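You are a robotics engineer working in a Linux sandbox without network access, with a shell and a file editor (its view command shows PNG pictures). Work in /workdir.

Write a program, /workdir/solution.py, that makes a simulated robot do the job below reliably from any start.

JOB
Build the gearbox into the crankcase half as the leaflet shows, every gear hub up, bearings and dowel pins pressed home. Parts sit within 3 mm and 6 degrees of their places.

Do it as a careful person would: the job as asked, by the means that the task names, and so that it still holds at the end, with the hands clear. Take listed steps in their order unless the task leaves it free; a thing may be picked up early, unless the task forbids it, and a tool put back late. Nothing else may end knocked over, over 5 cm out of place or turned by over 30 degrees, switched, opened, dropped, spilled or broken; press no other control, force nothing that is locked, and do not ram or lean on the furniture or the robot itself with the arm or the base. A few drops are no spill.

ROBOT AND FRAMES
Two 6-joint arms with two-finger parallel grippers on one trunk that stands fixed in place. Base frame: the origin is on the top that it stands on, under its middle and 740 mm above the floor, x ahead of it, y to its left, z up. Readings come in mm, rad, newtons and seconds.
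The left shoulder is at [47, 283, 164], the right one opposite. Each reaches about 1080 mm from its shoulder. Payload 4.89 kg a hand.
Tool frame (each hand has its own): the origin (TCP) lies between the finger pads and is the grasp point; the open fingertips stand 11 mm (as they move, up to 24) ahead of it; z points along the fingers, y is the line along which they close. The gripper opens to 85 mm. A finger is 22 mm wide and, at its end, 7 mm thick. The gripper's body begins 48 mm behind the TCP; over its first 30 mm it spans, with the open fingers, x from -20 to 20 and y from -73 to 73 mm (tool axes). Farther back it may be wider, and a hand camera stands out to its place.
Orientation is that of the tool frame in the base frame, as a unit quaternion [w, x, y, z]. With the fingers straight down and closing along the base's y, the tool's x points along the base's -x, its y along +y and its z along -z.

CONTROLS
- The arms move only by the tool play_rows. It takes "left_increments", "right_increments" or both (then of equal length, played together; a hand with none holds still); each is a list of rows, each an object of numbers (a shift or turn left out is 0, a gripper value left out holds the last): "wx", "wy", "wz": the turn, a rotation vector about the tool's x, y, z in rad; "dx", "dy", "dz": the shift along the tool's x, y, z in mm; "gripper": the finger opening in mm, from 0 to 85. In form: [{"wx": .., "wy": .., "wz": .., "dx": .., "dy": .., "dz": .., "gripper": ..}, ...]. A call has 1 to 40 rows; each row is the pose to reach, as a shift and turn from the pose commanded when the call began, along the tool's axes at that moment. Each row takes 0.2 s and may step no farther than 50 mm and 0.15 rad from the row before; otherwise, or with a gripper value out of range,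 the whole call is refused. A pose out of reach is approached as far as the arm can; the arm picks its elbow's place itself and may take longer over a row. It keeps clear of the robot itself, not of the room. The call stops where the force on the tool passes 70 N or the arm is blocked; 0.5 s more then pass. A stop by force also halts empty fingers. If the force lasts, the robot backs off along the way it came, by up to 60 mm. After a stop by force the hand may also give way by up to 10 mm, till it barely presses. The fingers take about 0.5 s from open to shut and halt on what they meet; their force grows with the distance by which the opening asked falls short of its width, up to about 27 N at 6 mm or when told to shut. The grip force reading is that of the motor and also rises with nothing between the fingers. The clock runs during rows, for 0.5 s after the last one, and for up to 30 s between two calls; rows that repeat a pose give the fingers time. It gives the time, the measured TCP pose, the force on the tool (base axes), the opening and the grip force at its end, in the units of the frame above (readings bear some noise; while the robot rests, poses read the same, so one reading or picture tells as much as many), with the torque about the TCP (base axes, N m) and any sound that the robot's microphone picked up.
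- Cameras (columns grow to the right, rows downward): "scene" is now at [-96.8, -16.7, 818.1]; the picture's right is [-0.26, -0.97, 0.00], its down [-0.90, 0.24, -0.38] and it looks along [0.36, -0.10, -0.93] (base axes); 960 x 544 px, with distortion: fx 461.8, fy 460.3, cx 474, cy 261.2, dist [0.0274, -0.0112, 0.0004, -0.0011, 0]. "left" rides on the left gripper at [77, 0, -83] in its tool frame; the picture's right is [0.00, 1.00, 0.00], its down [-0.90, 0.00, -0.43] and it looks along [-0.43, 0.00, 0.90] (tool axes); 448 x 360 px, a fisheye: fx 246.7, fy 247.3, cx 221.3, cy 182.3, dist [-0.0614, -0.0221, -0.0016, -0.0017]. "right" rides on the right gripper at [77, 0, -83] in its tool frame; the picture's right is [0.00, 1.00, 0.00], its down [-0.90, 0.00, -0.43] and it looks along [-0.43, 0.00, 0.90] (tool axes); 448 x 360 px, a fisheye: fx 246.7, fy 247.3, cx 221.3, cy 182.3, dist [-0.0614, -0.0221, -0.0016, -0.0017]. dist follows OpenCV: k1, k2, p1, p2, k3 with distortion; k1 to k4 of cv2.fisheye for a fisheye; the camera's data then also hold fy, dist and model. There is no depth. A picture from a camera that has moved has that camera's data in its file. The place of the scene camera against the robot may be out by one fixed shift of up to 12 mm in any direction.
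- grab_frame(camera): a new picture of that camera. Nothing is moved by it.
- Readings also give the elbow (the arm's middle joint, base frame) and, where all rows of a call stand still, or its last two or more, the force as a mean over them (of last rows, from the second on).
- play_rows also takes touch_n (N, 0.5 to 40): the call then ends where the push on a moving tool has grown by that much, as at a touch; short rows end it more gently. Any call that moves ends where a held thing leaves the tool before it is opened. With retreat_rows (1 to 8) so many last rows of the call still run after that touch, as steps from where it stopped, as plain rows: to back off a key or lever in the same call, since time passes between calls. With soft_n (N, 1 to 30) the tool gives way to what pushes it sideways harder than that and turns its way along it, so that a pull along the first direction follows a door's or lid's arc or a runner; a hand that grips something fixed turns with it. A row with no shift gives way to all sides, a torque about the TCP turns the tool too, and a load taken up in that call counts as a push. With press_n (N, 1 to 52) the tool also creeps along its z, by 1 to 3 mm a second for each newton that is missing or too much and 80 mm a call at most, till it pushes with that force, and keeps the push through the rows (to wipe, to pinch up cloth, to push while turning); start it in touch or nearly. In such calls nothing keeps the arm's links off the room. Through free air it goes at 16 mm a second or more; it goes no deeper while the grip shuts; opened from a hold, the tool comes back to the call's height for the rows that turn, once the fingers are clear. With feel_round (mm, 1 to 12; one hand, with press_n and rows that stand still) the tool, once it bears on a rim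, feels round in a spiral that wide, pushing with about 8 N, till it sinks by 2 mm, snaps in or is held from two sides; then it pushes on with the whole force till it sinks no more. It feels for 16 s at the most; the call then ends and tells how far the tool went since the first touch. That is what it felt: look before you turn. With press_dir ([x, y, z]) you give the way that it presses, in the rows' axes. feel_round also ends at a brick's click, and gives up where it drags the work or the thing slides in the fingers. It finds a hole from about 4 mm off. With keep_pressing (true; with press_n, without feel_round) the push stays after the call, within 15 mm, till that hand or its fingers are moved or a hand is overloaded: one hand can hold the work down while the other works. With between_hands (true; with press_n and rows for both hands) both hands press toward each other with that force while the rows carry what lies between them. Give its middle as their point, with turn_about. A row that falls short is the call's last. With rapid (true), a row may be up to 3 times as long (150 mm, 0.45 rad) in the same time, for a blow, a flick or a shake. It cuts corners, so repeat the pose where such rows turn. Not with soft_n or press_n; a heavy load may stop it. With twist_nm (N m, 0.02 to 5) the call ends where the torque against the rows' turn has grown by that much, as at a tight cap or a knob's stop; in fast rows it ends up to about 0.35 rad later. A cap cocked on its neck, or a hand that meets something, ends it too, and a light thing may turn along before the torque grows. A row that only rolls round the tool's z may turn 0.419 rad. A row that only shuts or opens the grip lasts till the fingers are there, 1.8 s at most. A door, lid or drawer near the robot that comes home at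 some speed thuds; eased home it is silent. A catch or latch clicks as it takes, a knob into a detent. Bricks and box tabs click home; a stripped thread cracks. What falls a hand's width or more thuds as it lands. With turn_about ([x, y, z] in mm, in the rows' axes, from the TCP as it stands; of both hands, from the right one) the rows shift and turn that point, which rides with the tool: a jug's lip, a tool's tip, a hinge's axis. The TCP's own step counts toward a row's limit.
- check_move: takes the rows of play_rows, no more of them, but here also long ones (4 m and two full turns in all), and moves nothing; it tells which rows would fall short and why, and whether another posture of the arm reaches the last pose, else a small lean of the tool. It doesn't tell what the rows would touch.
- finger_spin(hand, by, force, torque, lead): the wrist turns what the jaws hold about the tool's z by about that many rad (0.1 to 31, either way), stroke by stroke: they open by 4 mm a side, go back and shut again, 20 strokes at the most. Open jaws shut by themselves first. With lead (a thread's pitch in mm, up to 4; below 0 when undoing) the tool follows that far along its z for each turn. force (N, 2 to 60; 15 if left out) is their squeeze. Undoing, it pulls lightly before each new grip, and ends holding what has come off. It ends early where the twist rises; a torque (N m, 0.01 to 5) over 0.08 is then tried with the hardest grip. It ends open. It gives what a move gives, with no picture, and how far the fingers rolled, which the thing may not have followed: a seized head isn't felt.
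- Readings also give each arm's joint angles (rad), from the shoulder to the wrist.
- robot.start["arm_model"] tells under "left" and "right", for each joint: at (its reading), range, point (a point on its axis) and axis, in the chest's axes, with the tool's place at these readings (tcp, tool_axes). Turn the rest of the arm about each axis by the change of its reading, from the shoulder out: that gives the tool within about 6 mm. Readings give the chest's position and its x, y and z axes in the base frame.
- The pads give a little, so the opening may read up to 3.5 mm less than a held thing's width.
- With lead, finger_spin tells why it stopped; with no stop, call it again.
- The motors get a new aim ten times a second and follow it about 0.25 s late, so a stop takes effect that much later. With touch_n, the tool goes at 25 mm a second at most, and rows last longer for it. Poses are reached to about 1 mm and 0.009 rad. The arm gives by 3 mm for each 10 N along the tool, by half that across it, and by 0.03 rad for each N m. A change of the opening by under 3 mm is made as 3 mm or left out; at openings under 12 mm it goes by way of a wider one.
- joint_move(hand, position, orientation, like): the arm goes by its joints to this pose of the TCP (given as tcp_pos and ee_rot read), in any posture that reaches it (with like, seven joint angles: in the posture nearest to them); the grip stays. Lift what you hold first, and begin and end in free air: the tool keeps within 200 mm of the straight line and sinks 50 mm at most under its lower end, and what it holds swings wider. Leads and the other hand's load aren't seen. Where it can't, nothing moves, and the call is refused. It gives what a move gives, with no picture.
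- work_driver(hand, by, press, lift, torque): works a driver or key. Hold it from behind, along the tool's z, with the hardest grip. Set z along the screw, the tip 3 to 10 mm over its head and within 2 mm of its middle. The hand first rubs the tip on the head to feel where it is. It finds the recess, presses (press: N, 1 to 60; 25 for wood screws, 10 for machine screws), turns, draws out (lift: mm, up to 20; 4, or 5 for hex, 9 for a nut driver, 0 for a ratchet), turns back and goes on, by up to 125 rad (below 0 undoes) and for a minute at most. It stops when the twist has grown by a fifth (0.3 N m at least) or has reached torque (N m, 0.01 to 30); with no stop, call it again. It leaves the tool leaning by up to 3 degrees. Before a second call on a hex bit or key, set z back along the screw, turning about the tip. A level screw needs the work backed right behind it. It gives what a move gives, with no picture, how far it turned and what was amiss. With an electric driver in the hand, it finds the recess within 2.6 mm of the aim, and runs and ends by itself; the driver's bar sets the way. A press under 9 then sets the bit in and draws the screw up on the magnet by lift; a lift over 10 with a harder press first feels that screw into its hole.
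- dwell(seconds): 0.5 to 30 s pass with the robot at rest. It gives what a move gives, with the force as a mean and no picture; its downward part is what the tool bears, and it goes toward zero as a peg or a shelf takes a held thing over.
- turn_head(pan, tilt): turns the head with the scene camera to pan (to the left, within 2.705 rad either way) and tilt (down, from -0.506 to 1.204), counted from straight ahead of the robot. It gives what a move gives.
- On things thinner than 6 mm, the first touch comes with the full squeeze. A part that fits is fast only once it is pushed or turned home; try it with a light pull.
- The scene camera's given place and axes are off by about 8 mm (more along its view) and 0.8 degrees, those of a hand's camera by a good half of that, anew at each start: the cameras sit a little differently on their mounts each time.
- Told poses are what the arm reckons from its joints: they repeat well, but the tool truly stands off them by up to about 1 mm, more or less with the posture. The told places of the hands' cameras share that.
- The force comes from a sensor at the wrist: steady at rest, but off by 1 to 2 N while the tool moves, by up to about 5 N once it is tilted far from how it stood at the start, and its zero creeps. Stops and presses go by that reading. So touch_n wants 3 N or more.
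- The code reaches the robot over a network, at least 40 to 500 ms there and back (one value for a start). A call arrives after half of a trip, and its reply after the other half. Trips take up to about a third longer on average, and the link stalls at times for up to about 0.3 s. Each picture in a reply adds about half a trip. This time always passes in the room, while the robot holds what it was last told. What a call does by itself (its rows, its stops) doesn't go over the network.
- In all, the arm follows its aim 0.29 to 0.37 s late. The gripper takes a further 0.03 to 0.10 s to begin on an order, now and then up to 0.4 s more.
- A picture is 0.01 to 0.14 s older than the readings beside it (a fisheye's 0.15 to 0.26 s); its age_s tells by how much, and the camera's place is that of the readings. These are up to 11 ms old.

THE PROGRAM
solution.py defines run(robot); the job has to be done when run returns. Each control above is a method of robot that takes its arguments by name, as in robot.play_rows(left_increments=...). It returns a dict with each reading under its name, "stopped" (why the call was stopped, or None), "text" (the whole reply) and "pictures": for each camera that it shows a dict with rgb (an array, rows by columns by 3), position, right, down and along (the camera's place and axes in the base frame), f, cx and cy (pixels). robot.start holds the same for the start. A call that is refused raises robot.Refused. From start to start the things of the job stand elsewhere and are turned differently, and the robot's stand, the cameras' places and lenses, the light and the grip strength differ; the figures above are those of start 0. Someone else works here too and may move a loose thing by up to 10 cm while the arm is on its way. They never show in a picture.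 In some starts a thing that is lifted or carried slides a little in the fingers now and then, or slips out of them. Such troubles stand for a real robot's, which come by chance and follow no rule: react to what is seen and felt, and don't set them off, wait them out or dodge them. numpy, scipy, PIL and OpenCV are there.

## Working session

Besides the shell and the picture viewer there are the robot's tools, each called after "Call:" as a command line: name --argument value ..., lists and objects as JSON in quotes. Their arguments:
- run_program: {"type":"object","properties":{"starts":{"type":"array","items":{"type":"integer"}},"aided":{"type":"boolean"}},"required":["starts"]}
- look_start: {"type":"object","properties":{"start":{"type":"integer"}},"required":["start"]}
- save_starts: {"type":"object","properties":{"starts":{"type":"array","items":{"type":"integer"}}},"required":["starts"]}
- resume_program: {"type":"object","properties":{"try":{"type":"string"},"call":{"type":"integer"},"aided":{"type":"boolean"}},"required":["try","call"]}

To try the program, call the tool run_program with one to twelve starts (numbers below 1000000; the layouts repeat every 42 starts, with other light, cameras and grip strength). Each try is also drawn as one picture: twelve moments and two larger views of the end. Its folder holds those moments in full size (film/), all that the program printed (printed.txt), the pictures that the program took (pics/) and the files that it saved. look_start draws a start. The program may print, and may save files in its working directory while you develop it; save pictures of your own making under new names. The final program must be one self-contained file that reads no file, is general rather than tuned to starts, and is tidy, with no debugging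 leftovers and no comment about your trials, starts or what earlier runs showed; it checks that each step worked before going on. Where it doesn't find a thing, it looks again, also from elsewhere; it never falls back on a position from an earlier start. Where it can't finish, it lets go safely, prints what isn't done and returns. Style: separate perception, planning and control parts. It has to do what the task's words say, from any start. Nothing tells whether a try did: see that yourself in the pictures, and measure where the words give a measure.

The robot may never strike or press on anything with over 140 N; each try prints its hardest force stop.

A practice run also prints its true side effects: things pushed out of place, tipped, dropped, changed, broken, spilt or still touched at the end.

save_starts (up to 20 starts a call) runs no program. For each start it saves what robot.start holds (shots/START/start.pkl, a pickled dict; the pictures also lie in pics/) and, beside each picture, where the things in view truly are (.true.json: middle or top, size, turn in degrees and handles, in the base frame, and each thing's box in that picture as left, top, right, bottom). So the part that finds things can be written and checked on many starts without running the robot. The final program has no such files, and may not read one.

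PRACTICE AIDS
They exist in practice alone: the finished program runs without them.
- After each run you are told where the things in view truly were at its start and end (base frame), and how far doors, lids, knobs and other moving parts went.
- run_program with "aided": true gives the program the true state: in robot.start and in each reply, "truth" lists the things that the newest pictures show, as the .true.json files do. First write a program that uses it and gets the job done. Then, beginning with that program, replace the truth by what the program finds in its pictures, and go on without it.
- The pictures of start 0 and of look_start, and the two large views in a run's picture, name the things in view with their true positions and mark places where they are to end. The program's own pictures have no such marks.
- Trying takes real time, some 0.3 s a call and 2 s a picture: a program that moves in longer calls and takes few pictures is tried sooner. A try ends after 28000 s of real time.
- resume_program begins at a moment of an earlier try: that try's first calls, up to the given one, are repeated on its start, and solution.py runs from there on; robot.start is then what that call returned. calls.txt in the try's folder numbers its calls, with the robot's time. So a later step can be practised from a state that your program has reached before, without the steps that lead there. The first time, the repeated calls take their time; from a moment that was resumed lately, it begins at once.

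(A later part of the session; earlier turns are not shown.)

Call:
run_program --starts '[2,15,10,25,3,4,21,1]' --aided true

```text
start 2: the program ran to its end; ended at 1041 s after 558 calls; force stops 0; side effects: none; picture: runs/020_start2/film.png
truly, at the start (base frame, mm): smallest black gear middle [401.0, 206.0, 9.0], turned 156.0 degrees; largest silver gear middle [472.0, -209.0, 9.0], turned -114.0 degrees; small black gear middle [247.0, 569.0, 9.0], turned -33.0 degrees; large silver gear middle [333.0, -270.0, 9.0], turned 128.0 degrees; large black gear middle [485.0, 516.0, 9.0], turned -52.0 degrees; small silver gear middle [349.0, -137.0, 9.0], turned 7.0 degrees; largest black gear middle [204.0, 417.0, 9.0], turned 132.0 degrees; smallest silver gear middle [227.0, -209.0, 9.0], turned 127.0 degrees; wide shift fork middle [181.0, -118.0, 8.0], turned 148.0 degrees; narrow shift fork middle [120.0, 192.0, 8.0], turned 138.0 degrees; shift drum middle [386.0, 93.0, 16.0], turned -89.0 degrees; small ball bearing middle [416.0, 422.0, 5.0], turned 178.0 degrees; large ball bearing middle [184.0, -6.0, 6.0], turned 33.0 degrees; dowel pin middle [332.0, 402.0, 5.0], turned -120.0 degrees; dowel pin middle [173.0, 267.0, 5.0], turned -55.0 degrees; gearbox leaflet middle [597.0, 166.0, 133.0], turned -90.0 degrees
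truly, at the end (base frame, mm): largest silver gear middle [255.0, 132.0, 35.0], turned -65.0 degrees; small black gear middle [255.0, 184.0, 52.0], turned -74.0 degrees; large silver gear middle [255.0, 132.0, 52.0], turned -162.0 degrees; large black gear middle [255.0, 184.0, 69.0], turned 19.0 degrees; small silver gear middle [255.0, 131.0, 69.0], turned 67.0 degrees; largest black gear middle [255.0, 184.0, 86.0], turned -88.0 degrees; smallest silver gear middle [255.0, 131.0, 86.0], turned -173.0 degrees; narrow shift fork middle [281.0, 170.0, 78.0], turned 150.0 degrees; shift drum middle [330.0, 158.0, 58.0], turned 111.0 degrees; small ball bearing middle [255.0, 184.0, 100.0], turned 176.0 degrees; large ball bearing middle [255.0, 132.0, 101.0], turned 103.0 degrees; dowel pin middle [255.0, 241.0, 50.0], turned 42.0 degrees; dowel pin middle [255.0, 67.0, 50.0], turned -99.0 degrees

start 15: the program ran to its end; ended at 1063 s after 631 calls; force stops 0; side effects: none; picture: runs/020_start15/film.png
truly, at the start (base frame, mm): smallest black gear middle [349.0, 47.0, 9.0], turned 97.0 degrees; largest silver gear middle [399.0, -143.0, 9.0], turned 106.0 degrees; small black gear middle [124.0, 205.0, 9.0], turned 97.0 degrees; large silver gear middle [277.0, -68.0, 9.0], turned 168.0 degrees; large black gear middle [179.0, 519.0, 9.0], turned -37.0 degrees; small silver gear middle [218.0, -167.0, 9.0], turned -18.0 degrees; largest black gear middle [379.0, 443.0, 9.0], turned -122.0 degrees; smallest silver gear middle [95.0, -18.0, 9.0], turned -79.0 degrees; wide shift fork middle [446.0, 81.0, 8.0], turned -82.0 degrees; narrow shift fork middle [428.0, 220.0, 8.0], turned -26.0 degrees; shift drum middle [438.0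, 388.0, 16.0], turned -179.0 degrees; small ball bearing middle [215.0, 313.0, 5.0], turned -123.0 degrees; large ball bearing middle [380.0, -20.0, 6.0], turned -165.0 degrees; dowel pin middle [145.0, 353.0, 5.0], turned 129.0 degrees; dowel pin middle [423.0, 145.0, 5.0], turned -159.0 degrees; gearbox leaflet middle [589.0, 164.0, 133.0], turned -90.0 degrees
truly, at the end (base frame, mm): smallest black gear middle [255.0, 184.0, 35.0], turned -141.0 degrees; largest silver gear middle [255.0, 132.0, 35.0], turned 174.0 degrees; small black gear middle [255.0, 184.0, 52.0], turned 156.0 degrees; large silver gear middle [255.0, 131.0, 52.0], turned -123.0 degrees; large black gear middle [255.0, 184.0, 69.0], turned 163.0 degrees; small silver gear middle [255.0, 132.0, 69.0], turned 41.0 degrees; largest black gear middle [255.0, 184.0, 86.0], turned -123.0 degrees; smallest silver gear middle [255.0, 132.0, 86.0], turned 161.0 degrees; wide shift fork middle [281.0, 146.0, 61.0], turned -149.0 degrees; narrow shift fork middle [281.0, 170.0, 78.0], turned 151.0 degrees; shift drum middle [329.0, 158.0, 58.0], turned 10.0 degrees; small ball bearing middle [255.0, 184.0, 100.0], turned -124.0 degrees; large ball bearing middle [255.0, 132.0, 101.0], turned -96.0 degrees; dowel pin middle [145.0, 353.0, 5.0], turned 129.0 degrees; dowel pin middle [255.0, 241.0, 50.0], turned 40.0 degrees

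start 10: the program ran to its end; ended at 1021 s after 575 calls; force stops 0; side effects: none; picture: runs/020_start10/film.png
truly, at the start (base frame, mm): smallest black gear middle [150.0, 174.0, 9.0], turned -172.0 degrees; largest silver gear middle [236.0, -464.0, 9.0], turned 180.0 degrees; small black gear middle [482.0, 133.0, 9.0], turned -112.0 degrees; large silver gear middle [37.0, -283.0, 9.0], turned -27.0 degrees; large black gear middle [38.0, -135.0, 9.0], turned 49.0 degrees; small silver gear middle [254.0, -366.0, 9.0], turned -9.0 degrees; largest black gear middle [303.0, 154.0, 9.0], turned -173.0 degrees; smallest silver gear middle [337.0, -473.0, 9.0], turned -8.0 degrees; wide shift fork middle [347.0, -286.0, 8.0], turned 19.0 degrees; narrow shift fork middle [384.0, -183.0, 8.0], turned -110.0 degrees; shift drum middle [266.0, 16.0, 35.0], turned -45.0 degrees; small ball bearing middle [340.0, -94.0, 5.0], turned -138.0 degrees; large ball bearing middle [469.0, -484.0, 6.0], turned -18.0 degrees; dowel pin middle [392.0, -92.0, 5.0], turned -39.0 degrees; dowel pin middle [41.0, -208.0, 5.0], turned 95.0 degrees; gearbox leaflet middle [529.0, -205.0, 133.0], turned -91.0 degrees
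truly, at the end (base frame, mm): smallest black gear middle [205.0, -166.0, 35.0], turned -49.0 degrees; largest silver gear middle [205.0, -218.0, 35.0], turned -106.0 degrees; small black gear middle [205.0, -166.0, 52.0], turned -52.0 degrees; large silver gear middle [205.0, -218.0, 52.0], turned 122.0 degrees; large black gear middle [205.0, -166.0, 69.0], turned 118.0 degrees; small silver gear middle [205.0, -218.0, 69.0], turned -136.0 degrees; largest black gear middle [205.0, -166.0, 86.0], turned -173.0 degrees; smallest silver gear middle [205.0, -218.0, 86.0], turned 51.0 degrees; wide shift fork middle [230.0, -204.0, 61.0], turned -150.0 degrees; narrow shift fork middle [231.0, -180.0, 78.0], turned 150.0 degrees; shift drum middle [280.0, -192.0, 58.0], turned -80.0 degrees; small ball bearing middle [205.0, -166.0, 100.0], turned -138.0 degrees; large ball bearing middle [205.0, -218.0, 101.0], turned 121.0 degrees; dowel pin middle [205.0, -283.0, 50.0], turned 22.0 degrees; dowel pin middle [205.0, -109.0, 50.0], turned 64.0 degrees

start 25: the program ran to its end; ended at 1005 s after 496 calls; force stops 0; side effects: none; picture: runs/020_start25/film.png
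truly, at the start (base frame, mm): smallest black gear middle [364.0, 20.0, 9.0], turned 19.0 degrees; largest silver gear middle [350.0, -507.0, 9.0], turned 176.0 degrees; small black gear middle [44.0, -79.0, 9.0], turned 73.0 degrees; large silver gear middle [230.0, -412.0, 9.0], turned 125.0 degrees; large black gear middle [308.0, 176.0, 9.0], turned 161.0 degrees; small silver gear middle [142.0, -558.0, 9.0], turned -77.0 degrees; largest black gear middle [423.0, 176.0, 9.0], turned -11.0 degrees; smallest silver gear middle [328.0, -115.0, 9.0], turned 63.0 degrees; wide shift fork middle [353.0, -294.0, 8.0], turned -107.0 degrees; narrow shift fork middle [210.0, -27.0, 8.0], turned 143.0 degrees; shift drum middle [431.0, 71.0, 35.0], turned 171.0 degrees; small ball bearing middle [209.0, 132.0, 5.0], turned -88.0 degrees; large ball bearing middle [356.0, -416.0, 6.0], turned -9.0 degrees; dowel pin middle [233.0, 83.0, 5.0], turned -56.0 degrees; dowel pin middle [295.0, -22.0, 5.0], turned -15.0 degrees; bright steel plate middle [223.0, -762.0, 10.0], turned 97.0 degrees
truly, at the end (base frame, mm): smallest black gear middle [205.0, -166.0, 35.0], turned 136.0 degrees; largest silver gear middle [205.0, -218.0, 35.0], turned -114.0 degrees; small black gear middle [205.0, -165.0, 52.0], turned 43.0 degrees; large silver gear middle [205.0, -218.0, 52.0], turned 5.0 degrees; large black gear middle [205.0, -166.0, 69.0], turned -128.0 degrees; small silver gear middle [205.0, -218.0, 69.0], turned -117.0 degrees; largest black gear middle [205.0, -166.0, 86.0], turned -12.0 degrees; smallest silver gear middle [205.0, -218.0, 86.0], turned 123.0 degrees; wide shift fork middle [230.0, -204.0, 61.0], turned -150.0 degrees; narrow shift fork middle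 [231.0, -180.0, 78.0], turned 150.0 degrees; shift drum middle [280.0, -192.0, 58.0], turned 161.0 degrees; small ball bearing middle [205.0, -166.0, 100.0], turned -88.0 degrees; large ball bearing middle [205.0, -218.0, 101.0], turned 60.0 degrees; dowel pin middle [205.0, -283.0, 50.0], turned 46.0 degrees; dowel pin middle [205.0, -109.0, 50.0], turned 84.0 degrees

start 3: the program ran to its end; ended at 1082 s after 543 calls; force stops 0; side effects: none; picture: runs/020_start3/film.png
truly, at the start (base frame, mm): smallest black gear middle [449.0, 539.0, 9.0], turned -173.0 degrees; largest silver gear middle [464.0, -88.0, 9.0], turned 5.0 degrees; small black gear middle [496.0, 450.0, 9.0], turned 34.0 degrees; large silver gear middle [171.0, 90.0, 9.0], turned 85.0 degrees; large black gear middle [397.0, 402.0, 9.0], turned -31.0 degrees; small silver gear middle [305.0, -103.0, 9.0], turned -140.0 degrees; largest black gear middle [138.0, 200.0, 9.0], turned -144.0 degrees; smallest silver gear middle [299.0, 24.0, 9.0], turned 105.0 degrees; wide shift fork middle [449.0, 31.0, 8.0], turned -14.0 degrees; narrow shift fork middle [479.0, 264.0, 8.0], turned 31.0 degrees; shift drum middle [460.0, 187.0, 35.0], turned -86.0 degrees; small ball bearing middle [204.0, 486.0, 5.0], turned -41.0 degrees; large ball bearing middle [175.0, 3.0, 6.0], turned -46.0 degrees; dowel pin middle [131.0, 332.0, 5.0], turned -75.0 degrees; dowel pin middle [419.0, 324.0, 5.0], turned 131.0 degrees; gearbox leaflet middle [642.0, 202.0, 133.0], turned -91.0 degrees
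truly, at the end (base frame, mm): largest silver gear middle [305.0, 182.0, 35.0], turned 76.0 degrees; large silver gear middle [305.0, 182.0, 52.0], turned 155.0 degrees; large black gear middle [305.0, 234.0, 69.0], turned 37.0 degrees; small silver gear middle [305.0, 182.0, 69.0], turned -76.0 degrees; largest black gear middle [305.0, 234.0, 86.0], turned -144.0 degrees; smallest silver gear middle [305.0, 182.0, 86.0], turned 165.0 degrees; narrow shift fork middle [331.0, 220.0, 78.0], turned 150.0 degrees; shift drum middle [380.0, 208.0, 58.0], turned -87.0 degrees; small ball bearing middle [305.0, 234.0, 100.0], turned 107.0 degrees; large ball bearing middle [305.0, 182.0, 101.0], turned 24.0 degrees; dowel pin middle [131.0, 332.0, 5.0], turned -75.0 degrees; dowel pin middle [305.0, 291.0, 50.0], turned 49.0 degrees

start 4: the program ran to its end; ended at 712 s after 386 calls; force stops 0; side effects: none; picture: runs/020_start4/film.png
truly, at the start (base frame, mm): smallest black gear middle [531.0, 481.0, 9.0], turned 3.0 degrees; largest silver gear middle [383.0, -181.0, 9.0], turned -165.0 degrees; small black gear middle [469.0, 247.0, 9.0], turned -48.0 degrees; large silver gear middle [141.0, -4.0, 9.0], turned -100.0 degrees; large black gear middle [154.0, 306.0, 9.0], turned 101.0 degrees; small silver gear middle [434.0, -45.0, 9.0], turned -155.0 degrees; largest black gear middle [210.0, 611.0, 9.0], turned -35.0 degrees; smallest silver gear middle [451.0, 91.0, 9.0], turned -166.0 degrees; wide shift fork middle [221.0, 118.0, 8.0], turned -179.0 degrees; narrow shift fork middle [378.0, 374.0, 8.0], turned 120.0 degrees; shift drum middle [272.0, 462.0, 35.0], turned -144.0 degrees; small ball bearing middle [448.0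, 466.0, 5.0], turned -59.0 degrees; large ball bearing middle [329.0, 15.0, 6.0], turned 49.0 degrees; dowel pin middle [181.0, 191.0, 5.0], turned -8.0 degrees; dowel pin middle [439.0, 405.0, 5.0], turned 44.0 degrees; gearbox leaflet middle [645.0, 199.0, 133.0], turned -90.0 degrees
truly, at the end (base frame, mm): largest silver gear middle [305.0, 182.0, 35.0], turned -94.0 degrees; small black gear middle [305.0, 234.0, 52.0], turned 14.0 degrees; large silver gear middle [305.0, 182.0, 52.0], turned -33.0 degrees; large black gear middle [305.0, 234.0, 69.0], turned -2.0 degrees; small silver gear middle [305.0, 182.0, 69.0], turned -97.0 degrees; largest black gear middle [305.0, 234.0, 86.0], turned -154.0 degrees; smallest silver gear middle [451.0, 91.0, 9.0], turned -166.0 degrees; wide shift fork middle [331.0, 196.0, 61.0], turned -150.0 degrees; narrow shift fork middle [331.0, 220.0, 78.0], turned 150.0 degrees; small ball bearing middle [448.0, 466.0, 5.0], turned -59.0 degrees; large ball bearing middle [329.0, 15.0, 6.0], turned 49.0 degrees; dowel pin middle [181.0, 191.0, 5.0], turned -8.0 degrees; dowel pin middle [439.0, 405.0, 5.0], turned 44.0 degrees

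start 21: the program ran to its end; ended at 994 s after 528 calls; force stops 0; side effects: none; picture: runs/020_start21/film.png
truly, at the start (base frame, mm): smallest black gear middle [401.0, 330.0, 9.0], turned 83.0 degrees; largest silver gear middle [149.0, -133.0, 9.0], turned 25.0 degrees; small black gear middle [116.0, 282.0, 9.0], turned 59.0 degrees; large silver gear middle [385.0, -7.0, 9.0], turned 8.0 degrees; large black gear middle [94.0, 189.0, 9.0], turned -94.0 degrees; small silver gear middle [250.0, -271.0, 9.0], turned -128.0 degrees; largest black gear middle [322.0, 302.0, 9.0], turned 102.0 degrees; smallest silver gear middle [406.0, -200.0, 9.0], turned -175.0 degrees; wide shift fork middle [86.0, 88.0, 8.0], turned -73.0 degrees; narrow shift fork middle [360.0, 169.0, 8.0], turned -67.0 degrees; shift drum middle [517.0, 413.0, 35.0], turned -43.0 degrees; small ball bearing middle [219.0, 340.0, 5.0], turned 140.0 degrees; large ball bearing middle [300.0, 39.0, 6.0], turned 169.0 degrees; dowel pin middle [306.0, 363.0, 5.0], turned -66.0 degrees; dowel pin middle [359.0, 80.0, 5.0], turned 177.0 degrees; gearbox leaflet middle [542.0, 100.0, 133.0], turned -90.0 degrees
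truly, at the end (base frame, mm): largest silver gear middle [205.0, 82.0, 35.0], turned 94.0 degrees; large silver gear middle [205.0, 82.0, 52.0], turned 78.0 degrees; large black gear middle [205.0, 134.0, 69.0], turned -24.0 degrees; small silver gear middle [205.0, 82.0, 69.0], turned -69.0 degrees; largest black gear middle [205.0, 134.0, 86.0], turned 107.0 degrees; smallest silver gear middle [205.0, 82.0, 86.0], turned -115.0 degrees; wide shift fork middle [230.0, 96.0, 61.0], turned -151.0 degrees; narrow shift fork middle [231.0, 120.0, 78.0], turned 151.0 degrees; shift drum middle [280.0, 108.0, 58.0], turned -79.0 degrees; small ball bearing middle [205.0, 134.0, 100.0], turned 131.0 degrees; large ball bearing middle [205.0, 82.0, 101.0], turned -66.0 degrees; dowel pin middle [205.0, 17.0, 50.0], turned -48.0 degrees; dowel pin middle [205.0, 191.0, 50.0], turned 97.0 degrees

start 1: the program ran to its end; ended at 1019 s after 560 calls; force stops 0; side effects: gb dowel2 is still touched; picture: runs/020_start1/film.png
truly, at the start (base frame, mm): smallest black gear middle [246.0, 688.0, 9.0], turned -75.0 degrees; largest silver gear middle [437.0, 104.0, 9.0], turned -97.0 degrees; small black gear middle [186.0, 351.0, 9.0], turned -5.0 degrees; large silver gear middle [359.0, 223.0, 9.0], turned 66.0 degrees; large black gear middle [293.0, 606.0, 9.0], turned -82.0 degrees; small silver gear middle [159.0, 123.0, 9.0], turned 34.0 degrees; largest black gear middle [498.0, 679.0, 9.0], turned 34.0 degrees; smallest silver gear middle [482.0, 199.0, 9.0], turned 52.0 degrees; wide shift fork middle [490.0, 324.0, 8.0], turned -67.0 degrees; narrow shift fork middle [469.0, 420.0, 8.0], turned -78.0 degrees; shift drum middle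 [184.0, 600.0, 35.0], turned -82.0 degrees; small ball bearing middle [453.0, 604.0, 5.0], turned 167.0 degrees; large ball bearing middle [419.0, 330.0, 6.0], turned 178.0 degrees; dowel pin middle [449.0, 773.0, 5.0], turned -116.0 degrees; dowel pin middle [168.0, 408.0, 5.0], turned -133.0 degrees; red spring middle [438.0, -95.0, 14.0], turned 90.0 degrees
truly, at the end (base frame, mm): smallest black gear middle [305.0, 434.0, 35.0], turned 45.0 degrees; largest silver gear middle [305.0, 382.0, 35.0], turned -29.0 degrees; small black gear middle [305.0, 434.0, 52.0], turned -136.0 degrees; large silver gear middle [305.0, 382.0, 52.0], turned 136.0 degrees; large black gear middle [305.0, 435.0, 69.0], turned -12.0 degrees; small silver gear middle [305.0, 382.0, 69.0], turned 94.0 degrees; largest black gear middle [305.0, 434.0, 86.0], turned 34.0 degrees; smallest silver gear middle [305.0, 382.0, 86.0], turned 111.0 degrees; shift drum middle [380.0, 408.0, 58.0], turned -122.0 degrees; small ball bearing middle [305.0, 434.0, 100.0], turned 46.0 degrees; large ball bearing middle [305.0, 382.0, 101.0], turned 97.0 degrees; dowel pin middle [305.0, 491.0, 50.0], turned 97.0 degrees; dowel pin middle [167.0, 409.0, 24.0], turned -123.0 degrees
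```

```bash
cd /workdir; cat mon.txt | tail -5; ls runs | tail -12; wc -l src/*.py; cat lg.sh
```

```text
    2 root      20   0       0      0      0 S   0.0   0.0   0:00.00 kthreadd
    3 root      20   0       0      0      0 S   0.0   0.0   0:00.00 pool_work+
    4 root       0 -20       0      0      0 I   0.0   0.0   0:00.00 kworker/R+
    5 root       0 -20       0      0      0 I   0.0   0.0   0:00.00 kworker/R+
    6 root       0 -20       0      0      0 I   0.0   0.0   0:00.00 kworker/R+
018_start2
018_start6
019_start0
019_start1
020_start1
020_start10
020_start15
020_start2
020_start21
020_start25
020_start3
020_start4
   307 src/a_base.py
   291 src/b_robot.py
   202 src/c_picture.py
   267 src/d_parts.py
   366 src/f_plan.py
   211 src/g_control.py
   400 src/h_job.py
  2044 total
#!/bin/bash
grep -v "^      \[.*[0-9]  *$\|^      \[.*pic\|TOUCH *$\|^dumped" runs/$1/log.txt | cut -c1-${2:-260}
```

```bash
cd /workdir; ./lg.sh 020_start15 | tail -40; echo ------; ./lg.sh 020_start3 | tail -30
```

```text
      [565] l n9 [255.1, 129.8, 131.4] F [-1.5, 2.5, 30.4] w 22.2 t 917.9  snap
      [567] l n4 [254.0, 130.6, 140.7] F [0.1, 0.0, -0.7] w 22.6 t 921.0 !!STOP stopped in row 4 (left hand): the held thing left the tool; the commanded pose is now the measured one 
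dowel pin: left fit cost 2.9 at [422.7 148.5   5. ] drop 1.1 tilt 45 cpu 6 t 922.1
   found 0.78 [ 0.9 -0.5 -0. ] 0.3 grasp z 26.3 n 3
   inhand [0.2 0.3 0.3] 3 0.0
   lowered in 4 calls
   proud 1.1 [-0.1  0.   0.7]
      [595] l n9 [254.2, 241.6, 83.9] F [-6.1, 3.6, 31.6] w 0.0 t 971.3  snap
dowel pin: right SHIFT cost 36.0 at [146.5 355.6   5. ] drop 0.0 tilt 50 cpu 3 t 974.0
      [601] r n5 [166.0, 357.4, 86.7] F [-0.6, 1.1, -1.4] w 27.7 t 990.4  !!SHORT 
the right arm fell short; trying again
dowel pin: right SHIFT cost 35.9 at [146.1 352.5   5. ] drop 0.0 tilt 40 cpu 3 t 991.6
      [606] r n5 [161.0, 355.3, 93.0] F [0.3, 0.1, -0.7] w 27.7 t 998.7  !!SHORT 
the right arm fell short; trying again
dowel pin: right SHIFT cost 39.8 at [146.6 352.5   5. ] drop 0.0 tilt 40 cpu 3 t 999.6
      [608] r n26 [160.9, 354.9, 167.1] F [-0.3, 0.2, -1.6] w 27.7 t 1003.9  !!SHORT 
the right arm fell short; trying again
dowel pin: left SHIFT cost 41.8 at [146.6 352.5   5. ] drop 0.0 tilt 60 cpu 3 t 1003.9
      [609] r n25 [161.1, 354.9, 167.2] F [-0.2, 0.3, -1.7] w 27.7 t 1008.6  !!SHORT 
the right arm fell short; trying again
dowel pin: right SHIFT cost 42.2 at [146.6 352.5   5. ] drop 0.0 tilt 30 cpu 3 t 1008.6
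      [610] r n25 [161.0, 354.9, 167.2] F [-0.3, 0.4, -1.6] w 27.7 t 1012.8  !!SHORT 
the right arm fell short; trying again
dowel pin: right SHIFT cost 42.2 at [146.6 352.5   5. ] drop 0.0 tilt 30 cpu 3 t 1012.8
      [614] r n5 [159.5, 355.8, 94.9] F [0.0, 0.3, -0.8] w 27.7 t 1020.1  !!SHORT 
the right arm fell short; trying again
dowel pin: right SHIFT cost 37.7 at [146.3 352.8   5. ] drop 0.0 tilt 60 cpu 5 t 1021.0
      [618] r n5 [166.8, 355.7, 82.0] F [0.1, 0.8, -2.3] w 27.7 t 1030.5  !!SHORT 
the right arm fell short; trying again
dowel pin: right SHIFT cost 44.0 at [146.4 352.4   5. ] drop 0.0 tilt 20 cpu 3 t 1031.8
      [623] r n5 [155.1, 353.6, 96.9] F [0.0, 0.2, -0.1] w 27.7 t 1043.8  !!SHORT 
the right arm fell short; trying again
dowel pin: left SHIFT cost 54.6 at [144.8 351.1   5. ] drop 0.0 tilt 50 cpu 3 t 1044.7
      [626] l n17 [215.9, 341.7, 179.7] F [-0.5, -1.1, -0.6] w 28.1 t 1055.7 !!STOP stopped in row 16 (left hand): the arm was blocked (arm near the robot's body); the commanded pose is now the  
the left arm was stopped on its way; trying again
   stock 2 dopiL:0.92/0.8/2 wobl:0.74/1.3
   survey cpu 0
Stopped: the dowel pin is out of reach.
Not done: dowel pin
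VERDICT ['dopi:[  1.5 173.7   0. ] 0 40.0']
------
the right arm fell short; trying again
dowel pin: right SHIFT cost 31.9 at [131.1 332.1   5. ] drop 0.0 tilt 50 cpu 4 t 997.8
      [515] r n5 [148.9, 326.8, 88.8] F [0.7, 3.1, 0.4] w 28.4 t 1005.8  !!SHORT 
the right arm fell short; trying again
dowel pin: right SHIFT cost 29.7 at [130.8 331.4   5. ] drop 0.0 tilt 40 cpu 3 t 1007.3
      [520] r n5 [145.7, 331.3, 97.4] F [1.0, 2.3, 0.9] w 28.4 t 1020.0  !!SHORT 
the right arm fell short; trying again
dowel pin: right SHIFT cost 33.8 at [129.  330.9   5. ] drop 0.0 tilt 50 cpu 3 t 1021.2
      [525] r n5 [147.2, 331.3, 96.2] F [0.5, 3.4, 1.4] w 28.4 t 1034.9  !!SHORT 
the right arm fell short; trying again
dowel pin: right SHIFT cost 29.1 at [131.7 331.8   5. ] drop 0.0 tilt 40 cpu 4 t 1036.1
      [529] r n5 [147.9, 331.5, 96.0] F [0.5, 2.6, 1.4] w 28.4 t 1043.3  !!SHORT 
the right arm fell short; trying again
dowel pin: right SHIFT cost 33.9 at [131.3 331.9   5. ] drop 0.0 tilt 60 cpu 3 t 1044.5
      [533] r n5 [151.7, 332.0, 93.0] F [1.0, 3.6, 1.3] w 28.4 t 1051.4  !!SHORT 
the right arm fell short; trying again
dowel pin: left SHIFT cost 34.5 at [130.7 331.7   5. ] drop 0.0 tilt 50 cpu 4 t 1052.6
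      [538] l n5 [148.3, 327.5, 89.7] F [-4.6, 0.8, 2.8] w 28.1 t 1067.8  !!SHORT 
the left arm fell short; trying again
dowel pin: left SHIFT cost 38.5 at [130.2 331.1   5. ] drop 0.0 tilt 60 cpu 3 t 1069.3
      [540] l n5 [148.9, 330.1, 97.1] F [-4.5, 1.1, 1.9] w 28.1 t 1074.5  !!SHORT 
the left arm fell short; trying again
dowel pin: right SHIFT cost 41.3 at [130.2 331.1   5. ] drop 0.0 tilt 10 cpu 4 t 1074.5
      [541] l n18 [149.0, 330.1, 97.1] F [-4.8, 0.9, 1.8] w 28.1 t 1079.8  !!SHORT 
the left arm fell short; trying again
Stopped: the dowel pin could not be fitted.
      [542] l n17 [149.0, 330.1, 97.1] F [-4.6, 1.3, 1.6] w 28.1 t 1081.3  !!SHORT 
The hands are not parked: the left arm fell short.
Not done: dowel pin
VERDICT ['XSbl:unseen', 'smbl:unseen', 'wish:unseen', 'dopi:[  1.  173.7   0. ] 180 49.0']
```

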